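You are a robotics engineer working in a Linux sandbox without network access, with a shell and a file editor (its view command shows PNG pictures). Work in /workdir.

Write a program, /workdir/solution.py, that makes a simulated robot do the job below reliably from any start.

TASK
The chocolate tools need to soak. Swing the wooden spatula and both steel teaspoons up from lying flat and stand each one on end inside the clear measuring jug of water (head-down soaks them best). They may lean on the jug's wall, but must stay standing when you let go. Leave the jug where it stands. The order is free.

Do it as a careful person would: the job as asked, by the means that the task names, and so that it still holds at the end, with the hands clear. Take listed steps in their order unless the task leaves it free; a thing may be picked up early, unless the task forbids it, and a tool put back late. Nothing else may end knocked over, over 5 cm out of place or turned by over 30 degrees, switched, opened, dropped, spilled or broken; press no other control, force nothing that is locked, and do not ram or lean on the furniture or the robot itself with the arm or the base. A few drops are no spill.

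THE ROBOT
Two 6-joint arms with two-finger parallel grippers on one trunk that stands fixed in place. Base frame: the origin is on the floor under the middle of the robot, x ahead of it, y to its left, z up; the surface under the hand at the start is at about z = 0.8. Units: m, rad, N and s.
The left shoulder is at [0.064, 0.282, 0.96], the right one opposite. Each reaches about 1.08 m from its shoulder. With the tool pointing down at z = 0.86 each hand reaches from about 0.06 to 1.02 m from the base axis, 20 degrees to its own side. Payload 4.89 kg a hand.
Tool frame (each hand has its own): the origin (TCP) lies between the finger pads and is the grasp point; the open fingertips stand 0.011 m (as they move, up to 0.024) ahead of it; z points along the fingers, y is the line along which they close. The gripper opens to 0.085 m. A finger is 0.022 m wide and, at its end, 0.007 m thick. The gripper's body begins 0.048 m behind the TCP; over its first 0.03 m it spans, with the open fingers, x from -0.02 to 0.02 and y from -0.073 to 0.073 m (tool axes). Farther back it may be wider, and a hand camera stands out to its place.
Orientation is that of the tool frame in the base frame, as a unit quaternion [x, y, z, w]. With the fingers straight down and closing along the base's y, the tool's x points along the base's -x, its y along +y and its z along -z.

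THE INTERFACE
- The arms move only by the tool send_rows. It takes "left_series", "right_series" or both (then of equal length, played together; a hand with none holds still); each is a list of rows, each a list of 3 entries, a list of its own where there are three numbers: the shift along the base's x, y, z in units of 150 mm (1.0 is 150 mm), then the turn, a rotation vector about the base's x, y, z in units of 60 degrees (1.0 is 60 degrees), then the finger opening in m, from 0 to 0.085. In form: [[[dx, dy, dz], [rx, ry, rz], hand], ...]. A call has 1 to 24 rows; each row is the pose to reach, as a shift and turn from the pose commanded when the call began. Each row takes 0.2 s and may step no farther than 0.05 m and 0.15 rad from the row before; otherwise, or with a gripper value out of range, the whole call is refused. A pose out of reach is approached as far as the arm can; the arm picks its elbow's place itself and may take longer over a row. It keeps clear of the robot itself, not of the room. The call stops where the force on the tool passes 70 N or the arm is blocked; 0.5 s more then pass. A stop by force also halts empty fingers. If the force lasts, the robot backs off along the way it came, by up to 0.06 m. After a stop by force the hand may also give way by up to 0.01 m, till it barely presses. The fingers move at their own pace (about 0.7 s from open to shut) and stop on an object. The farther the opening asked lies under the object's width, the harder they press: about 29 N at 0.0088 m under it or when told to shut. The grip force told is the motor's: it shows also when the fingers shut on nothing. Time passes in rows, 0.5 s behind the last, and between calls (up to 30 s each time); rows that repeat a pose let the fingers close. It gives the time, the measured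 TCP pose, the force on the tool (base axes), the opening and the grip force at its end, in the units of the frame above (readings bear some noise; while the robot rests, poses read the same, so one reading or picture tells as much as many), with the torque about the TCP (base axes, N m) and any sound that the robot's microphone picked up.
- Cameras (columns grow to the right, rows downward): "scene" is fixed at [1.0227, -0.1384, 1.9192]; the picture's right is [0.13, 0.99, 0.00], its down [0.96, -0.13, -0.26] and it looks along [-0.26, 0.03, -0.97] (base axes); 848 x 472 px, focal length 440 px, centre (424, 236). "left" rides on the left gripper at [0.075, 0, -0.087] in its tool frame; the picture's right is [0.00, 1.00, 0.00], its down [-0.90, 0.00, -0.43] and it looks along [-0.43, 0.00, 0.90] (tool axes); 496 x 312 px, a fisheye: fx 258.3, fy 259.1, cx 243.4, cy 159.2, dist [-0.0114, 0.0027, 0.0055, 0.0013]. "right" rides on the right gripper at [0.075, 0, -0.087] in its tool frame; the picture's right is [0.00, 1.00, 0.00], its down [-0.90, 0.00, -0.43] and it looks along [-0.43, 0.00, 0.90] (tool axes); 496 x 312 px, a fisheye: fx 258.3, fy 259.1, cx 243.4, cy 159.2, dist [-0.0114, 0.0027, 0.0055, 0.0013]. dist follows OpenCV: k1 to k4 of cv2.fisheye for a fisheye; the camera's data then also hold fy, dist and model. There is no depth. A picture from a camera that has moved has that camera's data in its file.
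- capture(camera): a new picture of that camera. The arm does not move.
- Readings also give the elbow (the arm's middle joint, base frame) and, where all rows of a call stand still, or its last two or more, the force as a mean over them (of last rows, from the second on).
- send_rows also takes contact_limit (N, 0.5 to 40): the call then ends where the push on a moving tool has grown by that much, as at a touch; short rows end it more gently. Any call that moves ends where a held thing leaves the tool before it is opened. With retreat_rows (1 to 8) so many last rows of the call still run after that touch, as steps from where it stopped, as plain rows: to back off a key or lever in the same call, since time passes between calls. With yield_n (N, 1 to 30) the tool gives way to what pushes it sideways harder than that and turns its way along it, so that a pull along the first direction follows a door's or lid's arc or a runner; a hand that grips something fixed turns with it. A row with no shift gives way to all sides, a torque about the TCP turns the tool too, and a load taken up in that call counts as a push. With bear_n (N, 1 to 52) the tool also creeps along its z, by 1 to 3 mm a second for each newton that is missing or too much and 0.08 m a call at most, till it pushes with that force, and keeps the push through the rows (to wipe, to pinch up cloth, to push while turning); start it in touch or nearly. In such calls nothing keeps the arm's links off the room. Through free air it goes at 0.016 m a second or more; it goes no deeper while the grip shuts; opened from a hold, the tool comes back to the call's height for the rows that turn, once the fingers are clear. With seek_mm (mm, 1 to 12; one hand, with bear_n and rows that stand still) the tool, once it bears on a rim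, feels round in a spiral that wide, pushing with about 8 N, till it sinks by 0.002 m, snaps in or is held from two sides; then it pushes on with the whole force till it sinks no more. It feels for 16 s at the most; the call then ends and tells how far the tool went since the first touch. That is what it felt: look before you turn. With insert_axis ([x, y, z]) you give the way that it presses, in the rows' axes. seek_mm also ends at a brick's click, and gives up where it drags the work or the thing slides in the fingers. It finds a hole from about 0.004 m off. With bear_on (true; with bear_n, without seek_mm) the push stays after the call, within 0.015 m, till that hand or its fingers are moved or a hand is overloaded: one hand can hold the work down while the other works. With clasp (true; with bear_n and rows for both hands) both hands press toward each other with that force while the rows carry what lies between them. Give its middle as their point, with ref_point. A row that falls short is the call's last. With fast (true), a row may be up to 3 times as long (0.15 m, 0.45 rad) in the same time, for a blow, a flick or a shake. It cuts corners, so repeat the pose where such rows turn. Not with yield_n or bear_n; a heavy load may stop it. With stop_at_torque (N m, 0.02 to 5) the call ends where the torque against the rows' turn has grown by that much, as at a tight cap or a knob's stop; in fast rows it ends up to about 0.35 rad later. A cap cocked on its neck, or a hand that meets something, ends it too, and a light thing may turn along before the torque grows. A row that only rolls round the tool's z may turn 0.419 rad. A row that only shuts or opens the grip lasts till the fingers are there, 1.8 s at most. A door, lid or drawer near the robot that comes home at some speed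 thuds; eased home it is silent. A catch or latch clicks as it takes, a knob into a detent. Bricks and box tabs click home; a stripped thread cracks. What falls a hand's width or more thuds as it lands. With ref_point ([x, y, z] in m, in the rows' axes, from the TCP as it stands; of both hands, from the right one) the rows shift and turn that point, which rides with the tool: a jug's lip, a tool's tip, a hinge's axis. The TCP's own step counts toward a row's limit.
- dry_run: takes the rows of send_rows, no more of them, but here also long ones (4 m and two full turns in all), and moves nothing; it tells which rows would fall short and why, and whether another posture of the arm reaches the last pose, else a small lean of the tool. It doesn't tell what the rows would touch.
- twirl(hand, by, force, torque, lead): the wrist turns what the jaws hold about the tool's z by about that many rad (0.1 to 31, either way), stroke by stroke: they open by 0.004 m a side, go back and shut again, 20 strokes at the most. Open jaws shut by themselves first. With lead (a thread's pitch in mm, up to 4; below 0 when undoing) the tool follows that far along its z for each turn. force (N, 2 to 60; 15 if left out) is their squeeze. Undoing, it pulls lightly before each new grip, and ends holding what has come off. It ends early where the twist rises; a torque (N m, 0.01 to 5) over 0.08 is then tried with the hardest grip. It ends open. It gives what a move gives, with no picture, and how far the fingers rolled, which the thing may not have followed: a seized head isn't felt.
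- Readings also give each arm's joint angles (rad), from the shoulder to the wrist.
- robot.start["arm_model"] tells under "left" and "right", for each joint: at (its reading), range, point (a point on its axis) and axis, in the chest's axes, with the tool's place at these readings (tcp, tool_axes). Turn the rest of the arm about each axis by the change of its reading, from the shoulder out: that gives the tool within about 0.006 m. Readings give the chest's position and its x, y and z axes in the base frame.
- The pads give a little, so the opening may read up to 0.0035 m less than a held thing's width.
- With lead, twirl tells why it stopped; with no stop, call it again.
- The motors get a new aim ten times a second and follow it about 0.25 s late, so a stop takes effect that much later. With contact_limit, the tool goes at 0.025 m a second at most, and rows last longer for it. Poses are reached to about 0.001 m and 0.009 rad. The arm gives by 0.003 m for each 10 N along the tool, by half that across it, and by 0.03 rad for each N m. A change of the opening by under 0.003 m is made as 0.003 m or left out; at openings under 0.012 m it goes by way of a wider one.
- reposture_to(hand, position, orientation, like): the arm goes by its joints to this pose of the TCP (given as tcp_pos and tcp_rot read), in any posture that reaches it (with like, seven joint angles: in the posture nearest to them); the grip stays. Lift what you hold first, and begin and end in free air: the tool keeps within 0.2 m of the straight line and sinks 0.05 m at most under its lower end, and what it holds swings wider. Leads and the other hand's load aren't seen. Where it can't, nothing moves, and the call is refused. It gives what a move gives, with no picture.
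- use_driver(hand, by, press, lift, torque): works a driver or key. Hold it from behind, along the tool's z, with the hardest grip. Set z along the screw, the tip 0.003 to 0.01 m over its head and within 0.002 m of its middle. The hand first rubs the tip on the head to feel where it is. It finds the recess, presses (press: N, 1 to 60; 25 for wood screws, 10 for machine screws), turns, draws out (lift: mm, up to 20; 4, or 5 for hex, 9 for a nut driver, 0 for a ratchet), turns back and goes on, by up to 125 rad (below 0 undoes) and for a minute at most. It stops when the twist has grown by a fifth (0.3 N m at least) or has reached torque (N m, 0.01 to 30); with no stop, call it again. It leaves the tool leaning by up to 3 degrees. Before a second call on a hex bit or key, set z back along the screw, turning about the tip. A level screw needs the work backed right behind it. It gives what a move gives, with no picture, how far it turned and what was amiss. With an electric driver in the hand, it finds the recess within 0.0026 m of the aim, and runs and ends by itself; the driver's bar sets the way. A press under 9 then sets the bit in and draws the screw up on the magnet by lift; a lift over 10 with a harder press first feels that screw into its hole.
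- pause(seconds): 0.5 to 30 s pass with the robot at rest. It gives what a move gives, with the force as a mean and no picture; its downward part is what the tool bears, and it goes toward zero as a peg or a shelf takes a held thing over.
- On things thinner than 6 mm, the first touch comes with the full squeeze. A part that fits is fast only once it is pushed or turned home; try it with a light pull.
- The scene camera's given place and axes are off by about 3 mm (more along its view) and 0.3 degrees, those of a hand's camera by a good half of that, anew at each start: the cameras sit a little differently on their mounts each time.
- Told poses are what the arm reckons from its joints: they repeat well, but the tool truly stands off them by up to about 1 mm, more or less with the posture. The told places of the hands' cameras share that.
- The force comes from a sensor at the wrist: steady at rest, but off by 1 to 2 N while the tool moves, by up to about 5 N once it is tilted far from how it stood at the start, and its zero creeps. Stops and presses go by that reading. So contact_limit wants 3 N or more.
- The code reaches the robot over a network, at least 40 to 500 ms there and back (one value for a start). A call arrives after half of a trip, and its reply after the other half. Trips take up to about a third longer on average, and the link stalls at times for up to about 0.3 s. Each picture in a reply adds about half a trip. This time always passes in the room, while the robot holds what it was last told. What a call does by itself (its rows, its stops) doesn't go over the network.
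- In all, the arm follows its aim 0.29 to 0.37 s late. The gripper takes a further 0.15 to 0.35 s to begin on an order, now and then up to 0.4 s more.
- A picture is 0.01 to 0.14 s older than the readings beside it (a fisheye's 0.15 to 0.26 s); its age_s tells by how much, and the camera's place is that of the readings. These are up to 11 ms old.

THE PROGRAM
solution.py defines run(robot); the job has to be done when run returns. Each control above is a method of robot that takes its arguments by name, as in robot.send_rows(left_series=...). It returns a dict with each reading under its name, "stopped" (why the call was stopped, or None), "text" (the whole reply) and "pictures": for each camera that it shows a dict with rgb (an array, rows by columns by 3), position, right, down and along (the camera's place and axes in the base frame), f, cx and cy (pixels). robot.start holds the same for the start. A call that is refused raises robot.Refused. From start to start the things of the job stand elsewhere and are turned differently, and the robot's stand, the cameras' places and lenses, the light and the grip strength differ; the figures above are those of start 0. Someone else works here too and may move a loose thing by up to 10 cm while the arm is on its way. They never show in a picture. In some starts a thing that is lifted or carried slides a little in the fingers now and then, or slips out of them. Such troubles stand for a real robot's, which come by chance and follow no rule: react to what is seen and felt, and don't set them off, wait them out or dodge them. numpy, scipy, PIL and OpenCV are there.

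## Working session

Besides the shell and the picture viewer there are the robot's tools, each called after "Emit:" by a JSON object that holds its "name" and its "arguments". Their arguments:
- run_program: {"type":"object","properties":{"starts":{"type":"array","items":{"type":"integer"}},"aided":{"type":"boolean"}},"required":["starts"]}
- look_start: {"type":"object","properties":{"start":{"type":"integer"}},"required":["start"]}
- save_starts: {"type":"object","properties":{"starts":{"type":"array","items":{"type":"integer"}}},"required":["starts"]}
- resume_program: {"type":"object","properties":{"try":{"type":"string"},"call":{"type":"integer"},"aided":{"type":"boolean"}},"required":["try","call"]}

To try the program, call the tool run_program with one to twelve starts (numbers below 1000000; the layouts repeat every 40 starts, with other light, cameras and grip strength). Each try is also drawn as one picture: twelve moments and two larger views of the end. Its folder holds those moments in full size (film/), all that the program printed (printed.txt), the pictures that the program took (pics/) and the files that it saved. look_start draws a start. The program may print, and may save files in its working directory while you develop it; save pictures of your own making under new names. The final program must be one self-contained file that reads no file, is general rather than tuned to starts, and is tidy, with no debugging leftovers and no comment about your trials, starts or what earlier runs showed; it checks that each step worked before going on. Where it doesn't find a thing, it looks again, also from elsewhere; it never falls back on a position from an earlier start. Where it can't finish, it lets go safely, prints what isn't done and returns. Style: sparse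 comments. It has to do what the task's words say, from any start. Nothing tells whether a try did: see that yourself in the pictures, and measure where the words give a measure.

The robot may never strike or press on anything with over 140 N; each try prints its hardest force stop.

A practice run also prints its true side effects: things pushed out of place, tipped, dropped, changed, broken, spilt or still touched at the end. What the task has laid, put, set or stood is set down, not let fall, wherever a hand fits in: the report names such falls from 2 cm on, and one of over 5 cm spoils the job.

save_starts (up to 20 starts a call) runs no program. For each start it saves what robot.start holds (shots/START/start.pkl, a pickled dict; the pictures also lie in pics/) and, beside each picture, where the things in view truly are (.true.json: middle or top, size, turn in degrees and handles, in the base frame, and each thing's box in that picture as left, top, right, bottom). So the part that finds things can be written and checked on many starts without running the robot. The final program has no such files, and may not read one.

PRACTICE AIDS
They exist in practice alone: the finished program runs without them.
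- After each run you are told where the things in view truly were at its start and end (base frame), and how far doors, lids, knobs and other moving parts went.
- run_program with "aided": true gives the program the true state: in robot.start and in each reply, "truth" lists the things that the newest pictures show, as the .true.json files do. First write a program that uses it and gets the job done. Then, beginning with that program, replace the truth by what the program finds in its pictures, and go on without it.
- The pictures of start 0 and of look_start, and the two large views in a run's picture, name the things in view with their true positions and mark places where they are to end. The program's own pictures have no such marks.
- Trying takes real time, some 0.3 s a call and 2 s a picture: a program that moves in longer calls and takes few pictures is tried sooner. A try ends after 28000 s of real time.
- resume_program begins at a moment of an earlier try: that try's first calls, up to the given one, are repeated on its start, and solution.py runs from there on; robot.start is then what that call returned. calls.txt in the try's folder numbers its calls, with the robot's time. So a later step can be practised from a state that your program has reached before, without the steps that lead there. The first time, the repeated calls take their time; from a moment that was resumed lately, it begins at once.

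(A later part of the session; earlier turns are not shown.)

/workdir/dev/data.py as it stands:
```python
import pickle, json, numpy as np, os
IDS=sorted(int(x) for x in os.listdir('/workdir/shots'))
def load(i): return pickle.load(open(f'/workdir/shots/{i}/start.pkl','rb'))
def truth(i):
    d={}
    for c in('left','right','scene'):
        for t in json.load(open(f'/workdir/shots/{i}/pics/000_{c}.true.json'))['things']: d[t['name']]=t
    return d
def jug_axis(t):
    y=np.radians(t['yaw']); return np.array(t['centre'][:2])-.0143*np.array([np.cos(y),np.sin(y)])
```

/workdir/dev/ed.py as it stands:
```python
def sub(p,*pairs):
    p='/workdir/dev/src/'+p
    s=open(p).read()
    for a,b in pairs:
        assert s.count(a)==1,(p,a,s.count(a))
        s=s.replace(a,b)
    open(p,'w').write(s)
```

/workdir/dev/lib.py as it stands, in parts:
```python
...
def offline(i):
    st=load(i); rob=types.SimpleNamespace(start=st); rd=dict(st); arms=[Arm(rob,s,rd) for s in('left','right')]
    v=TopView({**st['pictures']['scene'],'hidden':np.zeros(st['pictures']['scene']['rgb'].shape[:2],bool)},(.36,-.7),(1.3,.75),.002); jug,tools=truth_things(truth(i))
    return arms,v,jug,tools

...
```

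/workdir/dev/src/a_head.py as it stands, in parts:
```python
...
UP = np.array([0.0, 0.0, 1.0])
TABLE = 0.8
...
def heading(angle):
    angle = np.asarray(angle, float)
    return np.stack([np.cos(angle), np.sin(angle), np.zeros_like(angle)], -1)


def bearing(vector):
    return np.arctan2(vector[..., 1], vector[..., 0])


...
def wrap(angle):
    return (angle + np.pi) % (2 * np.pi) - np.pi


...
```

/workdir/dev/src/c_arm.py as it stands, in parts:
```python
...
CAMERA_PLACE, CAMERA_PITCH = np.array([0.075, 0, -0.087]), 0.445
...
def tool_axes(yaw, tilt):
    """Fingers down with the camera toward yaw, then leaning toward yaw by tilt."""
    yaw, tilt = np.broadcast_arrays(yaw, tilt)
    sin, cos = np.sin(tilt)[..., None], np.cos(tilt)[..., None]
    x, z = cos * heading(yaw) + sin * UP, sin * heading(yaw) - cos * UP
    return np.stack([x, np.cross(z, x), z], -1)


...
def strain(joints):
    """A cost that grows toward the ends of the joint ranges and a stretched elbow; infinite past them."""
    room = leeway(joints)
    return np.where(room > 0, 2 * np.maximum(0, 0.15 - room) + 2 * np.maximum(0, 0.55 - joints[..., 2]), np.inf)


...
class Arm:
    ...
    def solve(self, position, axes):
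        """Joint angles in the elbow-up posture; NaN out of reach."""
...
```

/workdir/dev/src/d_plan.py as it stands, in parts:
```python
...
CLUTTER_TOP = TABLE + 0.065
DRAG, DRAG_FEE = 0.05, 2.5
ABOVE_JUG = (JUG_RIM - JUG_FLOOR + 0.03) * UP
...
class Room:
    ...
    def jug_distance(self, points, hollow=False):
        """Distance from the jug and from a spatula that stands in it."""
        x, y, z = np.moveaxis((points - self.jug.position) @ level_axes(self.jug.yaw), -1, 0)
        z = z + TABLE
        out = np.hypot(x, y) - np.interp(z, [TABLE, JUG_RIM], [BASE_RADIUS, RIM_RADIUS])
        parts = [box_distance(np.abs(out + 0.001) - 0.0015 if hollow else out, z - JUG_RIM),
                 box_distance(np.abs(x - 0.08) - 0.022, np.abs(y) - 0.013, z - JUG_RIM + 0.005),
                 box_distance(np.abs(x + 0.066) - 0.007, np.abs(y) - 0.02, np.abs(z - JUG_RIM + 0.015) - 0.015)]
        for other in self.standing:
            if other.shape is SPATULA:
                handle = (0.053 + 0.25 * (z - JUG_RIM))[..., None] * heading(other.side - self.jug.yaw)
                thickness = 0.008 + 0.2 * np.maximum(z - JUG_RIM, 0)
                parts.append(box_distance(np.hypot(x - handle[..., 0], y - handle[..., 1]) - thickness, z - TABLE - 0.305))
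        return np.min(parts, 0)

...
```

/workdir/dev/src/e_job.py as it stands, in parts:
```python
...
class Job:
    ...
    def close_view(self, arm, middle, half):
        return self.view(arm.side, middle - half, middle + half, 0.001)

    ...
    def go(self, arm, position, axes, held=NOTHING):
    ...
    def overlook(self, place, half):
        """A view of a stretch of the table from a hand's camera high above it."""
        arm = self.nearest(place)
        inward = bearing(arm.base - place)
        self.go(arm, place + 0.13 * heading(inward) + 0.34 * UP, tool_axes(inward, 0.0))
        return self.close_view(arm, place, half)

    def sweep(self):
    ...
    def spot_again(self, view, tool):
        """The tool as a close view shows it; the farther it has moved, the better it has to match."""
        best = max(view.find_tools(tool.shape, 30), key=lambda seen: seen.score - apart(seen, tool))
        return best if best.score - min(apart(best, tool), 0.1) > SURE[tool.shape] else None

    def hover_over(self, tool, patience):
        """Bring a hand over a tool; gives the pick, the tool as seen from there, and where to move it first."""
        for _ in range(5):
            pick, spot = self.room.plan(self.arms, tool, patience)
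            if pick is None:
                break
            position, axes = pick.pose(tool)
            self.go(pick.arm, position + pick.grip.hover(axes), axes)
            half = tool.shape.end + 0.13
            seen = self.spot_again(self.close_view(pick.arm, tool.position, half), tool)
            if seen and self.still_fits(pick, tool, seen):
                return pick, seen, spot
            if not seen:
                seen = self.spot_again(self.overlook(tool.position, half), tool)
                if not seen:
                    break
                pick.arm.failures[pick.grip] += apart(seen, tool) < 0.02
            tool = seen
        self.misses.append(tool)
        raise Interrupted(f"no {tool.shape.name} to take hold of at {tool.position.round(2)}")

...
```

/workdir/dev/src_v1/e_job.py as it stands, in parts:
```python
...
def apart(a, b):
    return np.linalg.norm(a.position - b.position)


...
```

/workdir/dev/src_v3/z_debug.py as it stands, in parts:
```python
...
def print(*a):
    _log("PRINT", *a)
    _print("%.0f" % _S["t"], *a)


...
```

```bash
cd /workdir/dev; cat t7.py; cat t16.py; cat evalplan.py; cat story.py; cat lib.py; export OMP_NUM_THREADS=1; cd /workdir; python dev/t7.py 017 2>&1 | tail -20; python dev/t7.py 018 2>&1 | tail -20
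```

```text
from lib import *
import sys
import re
for r in sorted(glob.glob('/workdir/runs/'+(sys.argv[1] if len(sys.argv)>1 else '01[12]')+'*')):
    ds=[pickle.load(open(f,'rb')) for f in sorted(glob.glob(r+'/c*.pkl'))]
    for a,b in zip(ds,ds[1:]):
        if a['tag']=='put_in/lower' and a['extra'][1]=='spatula' and 'let_go' in b['tag']:
            s=a['extra'][0]; R=Rotation.from_quat(a['readings'][s+'_tcp_rot']).as_matrix(); out=[]
            J=jug_axis(a['truth']['J'])
            for d in (a,b,ds[-1]):
                t=d['truth']['W']; c=np.array(t['centre']); ax=(c-t['handles'][0]); ax/=np.linalg.norm(ax); side=np.arctan2(-ax[1],-ax[0]) if d is a else side
                tip=c+.1485*ax; e=heading(side)[:2]
                out.append('lean %4.1f foot %3.0f %3.0f'%(np.degrees(np.arccos(-ax[2])),1000*(tip[:2]-J)@e,1000*(tip[:2]-J)@[-e[1],e[0]]))
            print(r[14:].ljust(12),'z%.2f'%R[2,2],'spout%4.0f'%np.degrees(wrap(side-np.radians(a['truth']['J']['yaw'])+np.pi)),' | '.join(out),'F',a['readings'][s+'_wrist_force'],a['readings'][s+'_gripper_force'])
from lib import *
arms,v,jug,tools=offline(0)
for x in (1.13,1.16,1.18,1.2):
  for yaw in (5,50,95,140,185):
    tool=Lying(SPOON,np.array([x,-.19,TABLE]),np.radians(yaw)); room=Room(v,jug,[],[tool]+tools)
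    pick,spot=room.plan(arms,tool,.9)
    print(x,yaw,'NONE' if pick is None else '%s cost %.2f %-5s u %.3f tilt %3.0f rev %d skew %3.0f -> %s'%(type(pick.grip).__name__,pick.cost,pick.arm.side,pick.grip.station,np.degrees(pick.grip.tilt),pick.grip.reverse,np.degrees(pick.skew),spot.position.round(2)))
from lib import *
import time,sys
ids=[int(a) for a in sys.argv[1:]] or range(20)
for i in ids:
    arms,v,jug,tools=offline(i)
    t=time.time(); room=Room(v,jug,[],tools); 
    print(i,'jug',jug.position[:2].round(2),'front %.2f'%room.front)
    for tool in tools:
        room=Room(v,jug,[],[tool]+[o for o in tools if o is not tool]); t=time.time()
        pick,spot=room.plan(arms,tool,0.9)
        s='   %-8s %s yaw %4.0f  '%(tool.shape.name,tool.position[:2].round(2),np.degrees(tool.yaw))
        if pick is None: print(s,'NONE',round(time.time()-t,1)); continue
        s+='cost %.2f %-5s u %.3f tilt %3.0f rev %d skew %3.0f'%(pick.cost,pick.arm.side,pick.grip.station,np.degrees(pick.grip.tilt),pick.grip.reverse,np.degrees(pick.skew))
        if spot: s+=' -> spot %s %4.0f'%(spot.position[:2].round(2),np.degrees(spot.yaw))
        else:
            st=room.stand(pick.arm,pick.grip); s+=' stand side %.0f cost %.2f'%(np.degrees(st.side),st.cost)
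        print(s,'%.1fs'%(time.time()-t))
import sys,glob,re
for r in sys.argv[1:]:
  for d in sorted(glob.glob(f'/workdir/runs/{r}*')):
    print('=====',d)
    for l in open(d+'/log.txt'):
        l=l.rstrip()
        if ' PLAN ' in l or 'PRINT' in l or ' WATER ' in l or 'FIND_SLIP' in l or 'FIND_STANDING' in l or ' drag ' in l or 'LOOK_IN' in l: print(l[:150])
        elif 'rows' in l and (re.search(r'pinch . 1 .* gap 0\.0(0|1[0-4])',l) or 'left the tool' in l or '/lower' in l): print(re.sub(r' F \[.*?\]','',l)[:110])
        elif 'PIC' in l and ('put_in' in l or ' scene  ' in l):
            p=l.split(); print(' '.join(p[:3]),p[4][-18:],' '.join('%s(%s y%s t%s %s)'%m for m in re.findall(r'([LRW])\[(.*?)\] y(\S+) t(\S+) z\[(.*?)\]',l) if float(m[4].split(',')[1])>.83))
from data import *
import glob, types
for f in sorted(glob.glob('/workdir/dev/src/[a-y]_*.py')): exec(compile(open(f).read(),f,'exec'))
def truth_things(T):
    t=T['measuring jug']; jug=Jug(np.array([*jug_axis(t),TABLE]),np.radians(t['yaw']))
    return jug,[Lying(SPOON if 'spoon' in n else SPATULA,np.array([*T[n]['centre'][:2],TABLE]),np.radians(T[n]['yaw'])) for n in ('teaspoon','stirring spoon','wooden spatula')]
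def offline(i):
    st=load(i); rob=types.SimpleNamespace(start=st); rd=dict(st); arms=[Arm(rob,s,rd) for s in('left','right')]
    v=TopView({**st['pictures']['scene'],'hidden':np.zeros(st['pictures']['scene']['rgb'].shape[:2],bool)},(.36,-.7),(1.3,.75),.002); jug,tools=truth_things(truth(i))
    return arms,v,jug,tools

def hid(d):
    rob=types.SimpleNamespace(start=d['start']); return {**d['picture'],'hidden':np.any([silhouette(d['picture'],*Arm(rob,s,d['readings']).balls()) for s in('left','right')],0)}
017_start0   z-0.65 spout 146 lean  9.5 foot  23  -5 | lean 11.3 foot  22  -3 | lean 11.3 foot  22  -3 F [0.1, -0.4, 0.2] 28.9
017_start10  z-0.68 spout -65 lean  7.7 foot  27   6 | lean  9.9 foot  25   6 | lean  9.9 foot  25   6 F [-1.6, 1.3, 2.6] 26.1
017_start19  z-0.57 spout  85 lean  6.0 foot  35  -2 | lean  6.0 foot  35  -3 | lean  6.0 foot  35  -3 F [4.3, -3.6, 0.0] 36.7
017_start3   z-0.67 spout -13 lean  8.0 foot  31  -5 | lean 22.0 foot  -0  -0 | lean 22.0 foot  -0  -0 F [1.4, -0.3, 0.7] 37.4
017_start45  z-0.67 spout 123 lean  8.6 foot  25   1 | lean 10.1 foot  25  -0 | lean 10.1 foot  25  -0 F [-0.1, -2.3, 0.0] 36.0
017_start47  z-0.66 spout -66 lean  7.1 foot  33  -4 | lean  8.0 foot  31  -3 | lean  8.0 foot  31  -3 F [0.8, -1.9, -1.1] 25.5
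017_start48  z-0.67 spout  54 lean  8.0 foot  27  -4 | lean  9.5 foot  27  -3 | lean  9.5 foot  27  -3 F [1.2, -0.8, 0.6] 35.1
017_start54  z-0.55 spout-161 lean  6.8 foot  28 -12 | lean  8.7 foot  26 -10 | lean  8.7 foot  26 -10 F [-1.7, -1.5, 0.3] 34.4
017_start55  z-0.55 spout-117 lean  6.7 foot  30  -2 | lean  8.6 foot  29   1 | lean  8.6 foot  29   1 F [0.4, 1.2, -1.1] 37.1
017_start56  z-0.55 spout  62 lean  6.3 foot  34   6 | lean  6.9 foot  34   3 | lean  6.9 foot  34   3 F [1.1, 0.0, -0.4] 38.6
017_start57  z-0.38 spout-142 lean  8.0 foot  28  -3 | lean 10.1 foot  25  -3 | lean 10.1 foot  25  -3 F [-0.2, 6.0, 0.2] 25.4
017_start58  z-0.66 spout -99 lean  8.7 foot  27  -3 | lean  9.6 foot  25  -3 | lean  9.6 foot  25  -3 F [-1.4, 0.8, -0.4] 27.5
018_start0   z-0.66 spout-101 lean  9.7 foot  21  -7 | lean 11.4 foot  22  -7 | lean 11.4 foot  22  -7 F [0.6, -1.4, 2.7] 28.5
018_start40  z-0.67 spout-117 lean  8.6 foot  23   0 | lean 13.6 foot  16  -2 | lean 13.6 foot  16  -2 F [-1.7, 1.6, -1.1] 38.7
018_start41  z-0.66 spout  90 lean  8.7 foot  24   2 | lean 11.3 foot  23  -1 | lean 11.3 foot  23  -1 F [1.0, 1.3, 0.0] 35.2
018_start42  z-0.84 spout  45 lean  6.7 foot  30 -11 | lean  8.4 foot  29  -9 | lean  8.4 foot  29  -9 F [0.5, -1.0, 0.1] 44.6
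018_start43  z-0.66 spout-142 lean 11.8 foot  20   1 | lean 11.8 foot  20   1 | lean 11.8 foot  20   1 F [-0.5, -2.8, -1.9] 34.0
018_start44  z-0.77 spout  90 lean  7.3 foot  28  -3 | lean 11.3 foot  22  -3 | lean 11.3 foot  22  -3 F [0.0, 0.0, 0.1] 26.0
018_start46  z-0.65 spout 174 lean  9.4 foot  23  -2 | lean 12.0 foot  20  -3 | lean 12.0 foot  20  -3 F [0.0, -1.1, 0.9] 27.1
018_start49  z-0.64 spout-172 lean  9.9 foot  20  -3 | lean 12.6 foot  18  -0 | lean 12.6 foot  18  -0 F [0.2, -1.4, 1.2] 43.4
018_start50  z-0.73 spout -57 lean  7.1 foot  32  -0 | lean  7.1 foot  32  -0 | lean  7.1 foot  32  -0 F [1.7, 1.5, 3.5] 24.5
018_start51  z-0.66 spout  63 lean  8.7 foot  26  -0 | lean 10.0 foot  26  -1 | lean 10.0 foot  26  -1 F [0.9, 0.6, 0.3] 32.6
018_start52  z-0.84 spout-122 lean  7.7 foot  27   7 | lean  8.5 foot  30   6 | lean  8.5 foot  30   6 F [-1.5, 2.2, -1.1] 40.1
018_start53  z-0.66 spout  -4 lean  8.2 foot  27  -4 | lean 27.2 foot -12   2 | lean 27.2 foot -12   2 F [0.7, 0.7, 1.1] 26.1
```

```bash
cd /workdir; python dev/story.py 018_start43 | head -70; cd dev; export OMP_NUM_THREADS=1; grep -h " PLAN " ../runs/01[78]*/log.txt | grep -v "skew0" | grep "teaspoon" | sed 's/.*PLAN \[//' | cut -d')' -f1 | sort | uniq -c | sort -k7 | head -60
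```

```text
===== /workdir/runs/018_start43
   9.2 PLAN [Grip(right u-0.030 tilt-25 rev1 skew40 c2.43), teaspoon(0.695 -0.080 y60 s1.00)] 1.4s
  19.5 PLAN [Grip(right u-0.042 tilt-25 rev1 skew40 c2.59), teaspoon(0.695 -0.080 y60 s1.00)] 2.0s
  44.4 PRINT Trying again: missed the teaspoon
  55.2 PLAN [Grip(right u-0.012 tilt-32 rev1 skew40 c2.07), teaspoon(0.695 -0.080 y60 s1.00)] 1.6s
  79.1 PRINT Trying again: the fingers did not meet the table
  88.0 PLAN [Grip(right u-0.042 tilt25 rev0 skew30 c2.18), teaspoon(0.695 -0.080 y60 s1.00)] 1.6s
 118.6 PRINT Trying again: missed the teaspoon
 129.0 PLAN [Grip(right u-0.030 tilt-32 rev1 skew30 c1.75), teaspoon(0.695 -0.080 y60 s1.00)] 1.9s
 176.3 PLAN [Grip(right u-0.033 tilt56 rev0 skew0 c0.00), None] 0.0s
 186.0 PLAN [Grip(right u-0.033 tilt51 rev0 skew0 c0.00), None] 0.0s
213.2 PIC 13 put_in/look_at_jug R(0.703, -0.207, 1.035 y178 t61 0.97, 1.101)
 213.2 FIND_SLIP [0.003, -0.001] 0.0s
 223.1   rows put_in/lower r 8 [0.7606, -0.2857, 0.9403] gap 0.0079
 227.6   rows put_in/lower r 23 [0.7607, -0.2856, 0.9224] gap 0.0024 TOUCH
228.8 PIC 14 put_in/lower R(0.773, -0.283, 0.873 y138 t99 0.802, 0.945)
 228.8 PRINT Trying again: the teaspoon has rolled in the fingers
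 255.0 PLAN [Grip(left u-0.003 tilt0 rev0 skew0 c0.04), teaspoon(0.730 0.240 y60 s1.00)] 0.9s
 302.4 PLAN [Grip(right u-0.033 tilt56 rev0 skew0 c0.00), None] 0.0s
338.1 PIC 18 put_in/look_at_jug L(0.706, -0.206, 1.041 y-178 t65 0.974, 1.107)
 338.1 FIND_SLIP [0.002, 0.0] 0.0s
 347.9   rows put_in/lower r 8 [0.7617, -0.286, 0.9418] gap 0.0079
 352.3   rows put_in/lower r 24 [0.7614, -0.2862, 0.9229] gap 0.0079 TOUCH
353.6 PIC 19 put_in/lower L(0.772, -0.286, 0.873 y-175 t84 0.803, 0.944)
363.2 PIC 20 let_go/look_at_jug L(0.779, -0.286, 0.872 y-176 t78 0.802, 0.942)
 363.2 FIND_STANDING [0.071, 0.776] 0.0s
 368.3 PLAN [Grip(right u-0.033 tilt51 rev0 skew0 c0.06), None] 0.0s
400.9 PIC 23 put_in/look_at_jug L(0.779, -0.286, 0.872 y-176 t78 0.802, 0.942) R(0.691, -0.213, 1.036 y64 t63 0.969, 1.102)
 400.9 FIND_SLIP [0.001, 0.022] 0.0s
 410.8   rows put_in/lower r 8 [0.735, -0.3049, 0.9401] gap 0.0079
 415.2   rows put_in/lower r 24 [0.7343, -0.3051, 0.922] gap 0.0024 TOUCH
416.4 PIC 24 put_in/lower L(0.779, -0.286, 0.872 y-176 t78 0.802, 0.942) R(0.726, -0.313, 0.874 y103 t100 0.802, 0.945)
 416.4 PRINT Trying again: the teaspoon has rolled in the fingers
 441.4 PLAN [Grip(right u-0.033 tilt51 rev0 skew0 c0.00), None] 0.0s
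473.7 PIC 27 put_in/look_at_jug L(0.779, -0.286, 0.872 y-176 t78 0.802, 0.942) R(0.693, -0.215, 1.037 y63 t62 0.97, 1.103)
 473.7 FIND_SLIP [0.001, 0.009] 0.0s
 483.5   rows put_in/lower r 8 [0.7347, -0.3053, 0.9394] gap 0.0079
 487.8   rows put_in/lower r 24 [0.7346, -0.3047, 0.922] gap 0.0079 TOUCH
489.1 PIC 28 put_in/lower L(0.779, -0.286, 0.872 y-175 t78 0.802, 0.942) R(0.729, -0.314, 0.873 y76 t85 0.802, 0.944)
498.9 PIC 29 let_go/look_at_jug L(0.779, -0.285, 0.872 y-174 t78 0.802, 0.942) R(0.724, -0.32, 0.872 y65 t79 0.801, 0.943)
 498.9 FIND_STANDING [4.165, 0.856] 0.0s
 504.6 PLAN [Grip(left u-0.035 tilt50 rev0 skew0 c0.00), None] 0.0s
537.2 PIC 32 put_in/look_at_jug L(0.779, -0.285, 0.872 y-174 t78 0.802, 0.942) R(0.724, -0.32, 0.872 y65 t79 0.801, 0.943) W(0.729, -0.107, 1.124 y120 t72 0.981, 1.267)
 537.2 FIND_SLIP [-0.0, -0.012] 0.0s
 547.3   rows put_in/lower l 8 [0.7061, -0.2202, 1.0125] gap 0.0121
 552.4   rows put_in/lower l 24 [0.7057, -0.2199, 0.9902] gap 0.0117 TOUCH
553.7 PIC 33 put_in/lower L(0.779, -0.285, 0.872 y-170 t78 0.802, 0.942) R(0.724, -0.32, 0.872 y66 t79 0.801, 0.943) W(0.719, -0.243, 0.95 y-62 t101 0.803, 1.097)
560.5 PIC 34 put_in/let_go L(0.779, -0.284, 0.872 y-170 t78 0.802, 0.942) R(0.724, -0.32, 0.872 y66 t79 0.801, 0.943) W(0.719, -0.243, 0.95 y-62 t101 0.803, 1.097)
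 560.5 FIND_STANDING [2.123, 0.932] 0.0s
 566.4 PRINT The spatula and both teaspoons stand in the jug.
566.4 PIC 35 L[0.779, L(0.779, -0.284, 0.872 y-170 t78 0.802, 0.942) R(0.724, -0.32, 0.872 y66 t79 0.801, 0.943) W(0.719, -0.243, 0.95 y-62 t101 0.803, 1.097)
      1 Grip(right u0.003 tilt-25 rev0 skew-10 c0.24
      1 Grip(right u-0.012 tilt-15 rev0 skew10 c0.26
      1 Press(left u0.046 tilt48 rev0 skew144 c0.32
      1 Grip(left u-0.003 tilt-32 rev1 skew-10 c0.33
      1 Grip(right u0.003 tilt-40 rev1 skew10 c0.34
      1 Grip(right u0.003 tilt-40 rev1 skew10 c0.35
      1 Press(right u0.046 tilt48 rev0 skew-120 c0.36
      3 Grip(left u0.003 tilt-32 rev0 skew-10 c0.36
      1 Grip(right u-0.012 tilt-40 rev1 skew10 c0.43
      1 Grip(right u0.003 tilt-32 rev0 skew20 c0.43
      1 Grip(left u0.003 tilt-40 rev0 skew-10 c0.47
      1 Press(right u0.046 tilt56 rev0 skew96 c0.48
      1 Grip(left u-0.012 tilt-40 rev1 skew10 c0.51
      1 Grip(left u-0.003 tilt-25 rev1 skew-10 c0.52
      1 Press(left u0.046 tilt35 rev0 skew96 c0.52
      1 Press(right u0.046 tilt56 rev0 skew108 c0.62
      1 Grip(left u-0.012 tilt48 rev0 skew-20 c0.67
      1 Grip(left u0.003 tilt40 rev1 skew-10 c0.67
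      1 Grip(right u-0.012 tilt-40 rev0 skew30 c0.95
      1 Grip(left u0.003 tilt-32 rev0 skew-30 c0.98
      4 Grip(left u0.003 tilt-32 rev0 skew-30 c0.99
      1 Grip(right u0.003 tilt-40 rev0 skew-40 c1.20
      1 Grip(left u0.003 tilt48 rev1 skew-20 c1.21
      1 Grip(left u0.003 tilt48 rev1 skew-30 c1.43
      1 Grip(right u-0.030 tilt-32 rev1 skew30 c1.75
      1 Grip(right u-0.030 tilt48 rev1 skew-50 c1.81
      1 Grip(right u-0.012 tilt-32 rev1 skew40 c2.07
      1 Grip(right u-0.042 tilt25 rev0 skew30 c2.18
      1 Grip(right u-0.030 tilt-25 rev1 skew40 c2.43
      1 Grip(right u-0.030 tilt-25 rev1 skew40 c2.44
      1 Grip(right u-0.042 tilt-25 rev1 skew40 c2.59
```

```bash
cd /workdir; sed -n 1,75p runs/018_start43/log.txt | cut -c1-230
```

```text
   1.2 PIC 1 scene survey L[0.85, 0.317, 0.807] y-54 t0 z[0.8, 0.814] J[0.746, -0.274, 0.872] y82 t0 z[0.8, 0.945] R[1.05, -0.157, 0.807] y-33 t0 z[0.8, 0.814] W[0.622, 0.422, 0.806] y-86 t0 z[0.8, 0.811]
   1.2 FIND_JUG jug(0.745 -0.288 y81 s0.54) 0.5s
   5.5   rows survey/find_jug/look_at_jug/go/park l 10 [0.4833, 0.5995, 1.1806] gap 0.0851 F [0.3, -0.3, -1.0]  
   8.0   rows survey/find_jug/look_at_jug/go r 7 [0.7162, -0.294, 1.1299] gap 0.0851 F [2.5, -0.2, -0.2]  
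   9.2 PIC 2 right survey/find_jug/look_at_jug L[0.85, 0.317, 0.807] y-54 t0 z[0.8, 0.814] J[0.746, -0.274, 0.872] y82 t0 z[0.8, 0.945] R[1.05, -0.157, 0.807] y-33 t0 z[0.8, 0.814] W[0.622, 0.422, 0.806] y-86 t0 z[0.8, 0.811]
   9.2 FIND_JUG jug(0.743 -0.287 y81 s0.61) 0.3s
   9.2 FIND_TOOLS [spatula(0.621 0.421 y-87 s0.60), spatula(0.619 0.457 y94 s0.33), spatula(0.389 -0.181 y90 s0.33), spatula(0.583 0.322 y-94 s0.32)] 5.1s
   9.2 FIND_TOOLS [teaspoon(1.050 -0.159 y-32 s0.80), teaspoon(0.848 0.316 y-54 s0.79), teaspoon(0.997 -0.027 y4 s0.43), teaspoon(0.944 -0.026 y177 s0.43)] 3.5s
   9.2 SURVEY teaspoon(1.050 -0.159 y-32 s0.80) 24.0s
   9.2 PLAN [Grip(right u-0.030 tilt-25 rev1 skew40 c2.43), teaspoon(0.695 -0.080 y60 s1.00)] 1.4s
  18.3   rows hover_over/go r 11 [1.0236, -0.1428, 0.9266] gap 0.0851 F [3.2, 0.0, -0.3]  
  19.5 PIC 3 right hover_over L[0.85, 0.317, 0.807] y-54 t0 z[0.8, 0.814] J[0.746, -0.274, 0.872] y82 t0 z[0.8, 0.945] R[1.05, -0.157, 0.807] y-33 t0 z[0.8, 0.814] W[0.622, 0.422, 0.806] y-86 t0 z[0.8, 0.811]
  19.5 FIND_TOOLS [teaspoon(1.049 -0.156 y-33 s0.76), teaspoon(1.090 -0.030 y179 s0.34), teaspoon(0.996 -0.030 y3 s0.33), teaspoon(1.124 -0.201 y154 s0.30)] 1.4s
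  19.5 SPOT_AGAIN teaspoon(1.049 -0.156 y-33 s0.76) 1.4s
  19.5 PLAN [Grip(right u-0.042 tilt-25 rev1 skew40 c2.59), teaspoon(0.695 -0.080 y60 s1.00)] 2.0s
  24.7   rows hover_over/go r 2 [1.0137, -0.1327, 0.9272] gap 0.0851 F [2.8, -1.0, -1.5]  
  26.0 PIC 4 right hover_over L[0.85, 0.317, 0.807] y-54 t0 z[0.8, 0.814] J[0.746, -0.274, 0.872] y82 t0 z[0.8, 0.945] R[1.05, -0.157, 0.807] y-33 t0 z[0.8, 0.814] W[0.622, 0.422, 0.806] y-86 t0 z[0.8, 0.811]
  26.0 FIND_TOOLS [teaspoon(1.050 -0.155 y-33 s0.77), teaspoon(0.997 -0.030 y2 s0.36), teaspoon(1.087 -0.030 y178 s0.34), teaspoon(1.128 -0.204 y151 s0.32)] 1.4s
  26.0 SPOT_AGAIN teaspoon(1.050 -0.155 y-33 s0.77) 1.4s
  29.8   rows pick_up r 2 [1.0144, -0.1319, 0.8769] gap 0.0612 F [2.9, -0.3, -0.8]  
  31.3   rows pick_up r 2 [1.0167, -0.1311, 0.8473] gap 0.0612 F [2.8, -0.8, -1.2]  
  35.5   rows pick_up r 17 [1.0169, -0.1321, 0.822] gap 0.0612 F [3.4, -0.7, 0.1] TOUCH 
  36.5   rows pick_up r 1 [1.0169, -0.132, 0.822] gap 0.0612 F [3.4, -0.6, -0.1]  
  38.1   rows pick_up r 1 [1.0161, -0.1327, 0.824] gap 0.0532 F [3.4, -0.2, -0.6]  
  39.7   rows pick_up r 1 [1.0161, -0.1326, 0.8247] gap 0.0451 F [3.1, -0.3, -0.9]  
  41.3   rows pick_up r 1 [1.0149, -0.1323, 0.8264] gap 0.0372 F [3.1, -0.3, -1.1]  
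  42.8   rows pick_up r 1 [1.0149, -0.1323, 0.8265] gap 0.0293 F [2.9, -0.8, -1.0]  
  44.4   rows pick_up r 1 [1.015, -0.1322, 0.83] gap 0.0 F [2.9, -0.2, 3.1]  
  44.4 PRINT Trying again: missed the teaspoon
  46.2   rows clear_hands/withdraw r 1 [1.015, -0.1322, 0.8303] gap 0.0161 F [2.8, -0.6, -2.1]  
  48.7   rows clear_hands/withdraw r 6 [1.0144, -0.1323, 0.9076] gap 0.0161 F [2.9, -0.5, -1.3]  
  53.9   rows clear_hands/withdraw/park r 20 [0.4835, -0.5997, 1.1805] gap 0.0851 F [0.8, 0.4, -0.5]  
  55.2 PIC 5 scene survey L[0.85, 0.317, 0.807] y-54 t0 z[0.8, 0.814] J[0.746, -0.274, 0.872] y82 t0 z[0.8, 0.945] R[1.059, -0.135, 0.807] y-4 t5 z[0.799, 0.815] W[0.622, 0.422, 0.806] y-86 t0 z[0.8, 0.811]
  55.2 FIND_JUG jug(0.745 -0.288 y81 s0.53) 0.1s
  55.2 FIND_TOOLS [spatula(0.621 0.421 y-86 s0.63), spatula(0.619 0.456 y94 s0.33), spatula(0.389 -0.179 y90 s0.32), spatula(0.583 0.321 y-94 s0.31)] 3.3s
  55.2 FIND_TOOLS [teaspoon(1.058 -0.137 y-4 s0.84), teaspoon(0.849 0.316 y-54 s0.78), teaspoon(0.996 -0.027 y4 s0.43), teaspoon(0.945 -0.027 y177 s0.42)] 3.4s
  55.2 SURVEY teaspoon(1.058 -0.137 y-4 s0.84) 10.4s
  55.2 PLAN [Grip(right u-0.012 tilt-32 rev1 skew40 c2.07), teaspoon(0.695 -0.080 y60 s1.00)] 1.6s
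  68.7   rows hover_over/go r 20 [1.0144, -0.1584, 0.9259] gap 0.0851 F [2.5, -0.4, -0.4]  
  70.0 PIC 6 right hover_over L[0.85, 0.317, 0.807] y-54 t0 z[0.8, 0.814] J[0.746, -0.274, 0.872] y82 t0 z[0.8, 0.945] R[1.059, -0.135, 0.807] y-4 t5 z[0.799, 0.815] W[0.622, 0.422, 0.806] y-86 t0 z[0.8, 0.811]
  70.0 FIND_TOOLS [teaspoon(1.057 -0.134 y-4 s0.81), teaspoon(1.033 -0.134 y-6 s0.40), teaspoon(1.138 -0.118 y-154 s0.32), teaspoon(1.146 -0.137 y-179 s0.31)] 1.4s
  70.0 SPOT_AGAIN teaspoon(1.057 -0.134 y-4 s0.81) 1.4s
  73.6   rows pick_up r 3 [1.0416, -0.1347, 0.8765] gap 0.0612 F [2.5, 0.0, -0.6]  
  74.6   rows pick_up r 1 [1.045, -0.1335, 0.8474] gap 0.0612 F [3.0, -0.9, 0.0]  
  79.1   rows pick_up r 17 [1.0455, -0.1328, 0.8263] gap 0.0612 F [2.7, 0.0, 0.8]  
  79.1 PRINT Trying again: the fingers did not meet the table
  81.4   rows clear_hands/withdraw r 6 [1.0439, -0.1333, 0.8937] gap 0.0612 F [2.9, -0.2, -1.0]  
  86.7   rows clear_hands/withdraw/park r 21 [0.4834, -0.5987, 1.1805] gap 0.0851 F [1.0, 0.0, -0.7]  
  88.0 PIC 7 scene survey L[0.85, 0.317, 0.807] y-54 t0 z[0.8, 0.814] J[0.746, -0.273, 0.872] y81 t0 z[0.8, 0.945] R[1.059, -0.135, 0.807] y-4 t5 z[0.799, 0.815] W[0.622, 0.422, 0.806] y-86 t0 z[0.8, 0.811]
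  88.0 FIND_JUG jug(0.744 -0.288 y81 s0.53) 0.1s
  88.0 FIND_TOOLS [spatula(0.621 0.421 y-87 s0.61), spatula(0.619 0.457 y94 s0.34), spatula(0.583 0.321 y-94 s0.31), spatula(0.389 -0.181 y90 s0.29)] 3.1s
  88.0 FIND_TOOLS [teaspoon(1.058 -0.137 y-4 s0.84), teaspoon(0.848 0.316 y-54 s0.78), teaspoon(0.996 -0.027 y4 s0.43), teaspoon(0.945 -0.027 y177 s0.43)] 2.6s
  88.0 SURVEY teaspoon(1.058 -0.137 y-4 s0.84) 8.6s
  88.0 PLAN [Grip(right u-0.042 tilt25 rev0 skew30 c2.18), teaspoon(0.695 -0.080 y60 s1.00)] 1.6s
 101.4   rows hover_over/go r 20 [1.0148, -0.1341, 0.9269] gap 0.0851 F [2.5, -1.0, -0.7]  
 102.7 PIC 8 right hover_over L[0.85, 0.317, 0.807] y-54 t0 z[0.8, 0.814] J[0.746, -0.273, 0.872] y81 t0 z[0.8, 0.945] R[1.059, -0.135, 0.807] y-4 t5 z[0.799, 0.815] W[0.622, 0.422, 0.806] y-86 t0 z[0.8, 0.811]
 102.7 FIND_TOOLS [teaspoon(1.056 -0.137 y-4 s0.87), teaspoon(1.088 -0.033 y179 s0.38), teaspoon(0.997 -0.035 y7 s0.38), teaspoon(1.140 -0.138 y-177 s0.30)] 1.4s
 102.7 SPOT_AGAIN teaspoon(1.056 -0.137 y-4 s0.87) 1.4s
 106.0   rows pick_up r 2 [1.0142, -0.1335, 0.8766] gap 0.0532 F [2.4, -0.6, -0.6]  
 107.2   rows pick_up r 1 [1.0151, -0.1347, 0.8485] gap 0.0532 F [2.6, -0.3, -0.3]  
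 111.5   rows pick_up r 17 [1.0156, -0.1343, 0.8235] gap 0.0532 F [3.0, -1.2, 0.8] TOUCH 
 112.5   rows pick_up r 1 [1.0156, -0.1341, 0.8235] gap 0.0532 F [2.8, -0.9, 0.3]  
 114.1   rows pick_up r 1 [1.0155, -0.1342, 0.8252] gap 0.0451 F [2.6, -0.7, -0.7]  
 115.7   rows pick_up r 1 [1.014, -0.1337, 0.8261] gap 0.0372 F [2.9, 0.1, -0.7]  
 116.9   rows pick_up r 1 [1.014, -0.1338, 0.8263] gap 0.0293 F [2.8, 0.3, 0.1]  
 118.6   rows pick_up r 1 [1.0141, -0.1338, 0.8294] gap 0.0 F [2.4, -0.5, 4.5]  
 118.6 PRINT Trying again: missed the teaspoon
 120.4   rows clear_hands/withdraw r 1 [1.014, -0.1339, 0.8292] gap 0.0161 F [3.0, -0.6, -0.2]  
 122.7   rows clear_hands/withdraw r 6 [1.0143, -0.1338, 0.9088] gap 0.0161 F [3.2, -0.6, -0.7]  
 127.8   rows clear_hands/withdraw/park r 20 [0.4834, -0.5991, 1.1799] gap 0.0851 F [1.0, 0.0, -0.1]  
 129.0 PIC 9 scene survey L[0.85, 0.317, 0.807] y-54 t0 z[0.8, 0.814] J[0.746, -0.273, 0.872] y81 t0 z[0.8, 0.945] R[1.057, -0.116, 0.807] y21 t0 z[0.8, 0.814] W[0.622, 0.422, 0.806] y-86 t0 z[0.8, 0.811]
 129.0 FIND_JUG jug(0.745 -0.288 y81 s0.53) 0.1s
 129.0 FIND_TOOLS [spatula(0.621 0.421 y-87 s0.61), spatula(0.619 0.455 y94 s0.35), spatula(0.389 -0.181 y90 s0.33), spatula(0.576 0.321 y-91 s0.30)] 3.3s
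 129.0 FIND_TOOLS [teaspoon(1.056 -0.118 y22 s0.82), teaspoon(0.849 0.316 y-54 s0.78), teaspoon(0.995 -0.027 y4 s0.43), teaspoon(1.022 -0.025 y173 s0.41)] 2.6s
 129.0 SURVEY teaspoon(1.056 -0.118 y22 s0.82) 9.1s
```

```bash
cd /workdir/dev; cp -r src src_v4; cat > e1.py <<'EOF'
from ed import sub
sub('d_plan.py',
 ("DRAG, DRAG_FEE = 0.05, 2.5","DRAG, DRAG_FEE = 0.05, 1.6"),
 ("""        for other in self.standing:
            cost += 2 * (np.abs(wrap(side - other.side)) - 2.1) ** 2
""","""        # The spout, opposite the handle, gives a leaning tool no hold.
        cost += 5 * np.maximum(0, 0.6 - np.abs(wrap(side - self.jug.yaw - np.pi)))
        for other in self.standing:
            cost += 2 * (np.abs(wrap(side - other.side)) - 2.1) ** 2
"""))
sub('e_job.py',
 ("""        inward = bearing(arm.base - place)
        self.go(arm, place + 0.13 * heading(inward) + 0.34 * UP, tool_axes(inward, 0.0))
        return self.close_view(arm, place, half)
""","""        inward, back = bearing(arm.base - place), np.array([0.13, 0.2, 0.27, 0.34])
        position, axes = place + back[:, None] * heading(inward) + 0.34 * UP, tool_axes(inward, 0.26 - 2 * back)
        best = np.argmin(strain(arm.solve(position, axes)) + back)
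        self.go(arm, position[best], axes[best])
        return self.close_view(arm, place, half)
"""),
 ("""            if not seen:
                seen = self.spot_again(self.overlook(tool.position, half), tool)
                if not seen:
                    break
                pick.arm.failures[pick.grip] += apart(seen, tool) < 0.02
            tool = seen
""","""            if not seen:
                pick.arm.failures[pick.grip] += 1
                seen = self.spot_again(self.overlook(tool.position, half), tool)
            if not seen:
                break
            tool = seen
"""))
EOF
python e1.py; cat > t17.py <<'EOF'
from lib import *
arms,v,jug,tools=offline(0)
for x in (.55,.7,.85,1.0,1.1,1.15):
  for y in (0,.2,.45,.6):
    place=np.array([x,y,TABLE]); arm=arms[0]
    inward, back = bearing(arm.base - place), np.array([0.13, 0.2, 0.27, 0.34])
    position, axes = place + back[:, None] * heading(inward) + 0.34 * UP, tool_axes(inward, 0.26 - 2 * back)
    c=strain(arm.solve(position, axes)) + back; b=c.argmin()
    cam=position[b]+axes[b]@CAMERA_PLACE; d=axes[b]@[-np.sin(CAMERA_PITCH),0,np.cos(CAMERA_PITCH)]
    print(x,y,c.round(2),(cam+d*(TABLE-cam[2])/d[2]-place).round(3))
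EOF
OMP_NUM_THREADS=1 python t17.py; awk 'length>120{print FILENAME": "FNR": "length}' src/[a-y]_*.py
```

```text
0.55 0 [0.13 0.2  0.27 0.34] [-0.001  0.001  0.   ]
0.55 0.2 [0.13 0.2  0.27  inf] [-0.001  0.001  0.   ]
0.55 0.45 [0.13 0.2  0.27  inf] [-0.001 -0.     0.   ]
0.55 0.6 [0.13 0.2  0.27  inf] [-0.001 -0.     0.   ]
0.7 0 [0.13 0.2  0.27 0.34] [-0.001  0.001  0.   ]
0.7 0.2 [0.13 0.2  0.27 0.34] [-0.001  0.     0.   ]
0.7 0.45 [0.13 0.2  0.27 0.34] [-0.001 -0.     0.   ]
0.7 0.6 [0.13 0.2  0.27 0.34] [-0.001 -0.     0.   ]
0.85 0 [0.13 0.2  0.27 0.34] [-0.001  0.001  0.   ]
0.85 0.2 [0.13 0.2  0.27 0.34] [-0.001  0.     0.   ]
0.85 0.45 [0.13 0.2  0.27 0.34] [-0.001 -0.     0.   ]
0.85 0.6 [0.13 0.2  0.27 0.34] [-0.001 -0.     0.   ]
1.0 0 [ inf 0.41 0.27 0.34] [-0.008  0.004  0.   ]
1.0 0.2 [ inf 0.2  0.27 0.34] [-0.011  0.003  0.   ]
1.0 0.45 [ inf 0.2  0.27 0.34] [-0.011 -0.     0.   ]
1.0 0.6 [ inf 0.2  0.27 0.34] [-0.011 -0.002  0.   ]
1.1 0 [ inf  inf 0.27 0.34] [-0.009  0.003  0.   ]
1.1 0.2 [ inf  inf 0.27 0.34] [-0.009  0.002  0.   ]
1.1 0.45 [ inf 0.65 0.27 0.34] [-0.009 -0.     0.   ]
1.1 0.6 [ inf  inf 0.27 0.34] [-0.009 -0.002  0.   ]
1.15 0 [ inf  inf  inf 0.34] [ 0.011 -0.004  0.   ]
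1.15 0.2 [ inf  inf 0.27 0.34] [-0.009  0.002  0.   ]
1.15 0.45 [ inf  inf 0.27 0.34] [-0.009 -0.     0.   ]
1.15 0.6 [ inf  inf 0.27 0.34] [-0.009 -0.001  0.   ]
src/b_see.py: 81: 121
src/b_see.py: 84: 126
src/b_see.py: 150: 126
src/d_plan.py: 161: 123
src/d_plan.py: 253: 121
src/d_plan.py: 268: 121
src/d_plan.py: 277: 121
```

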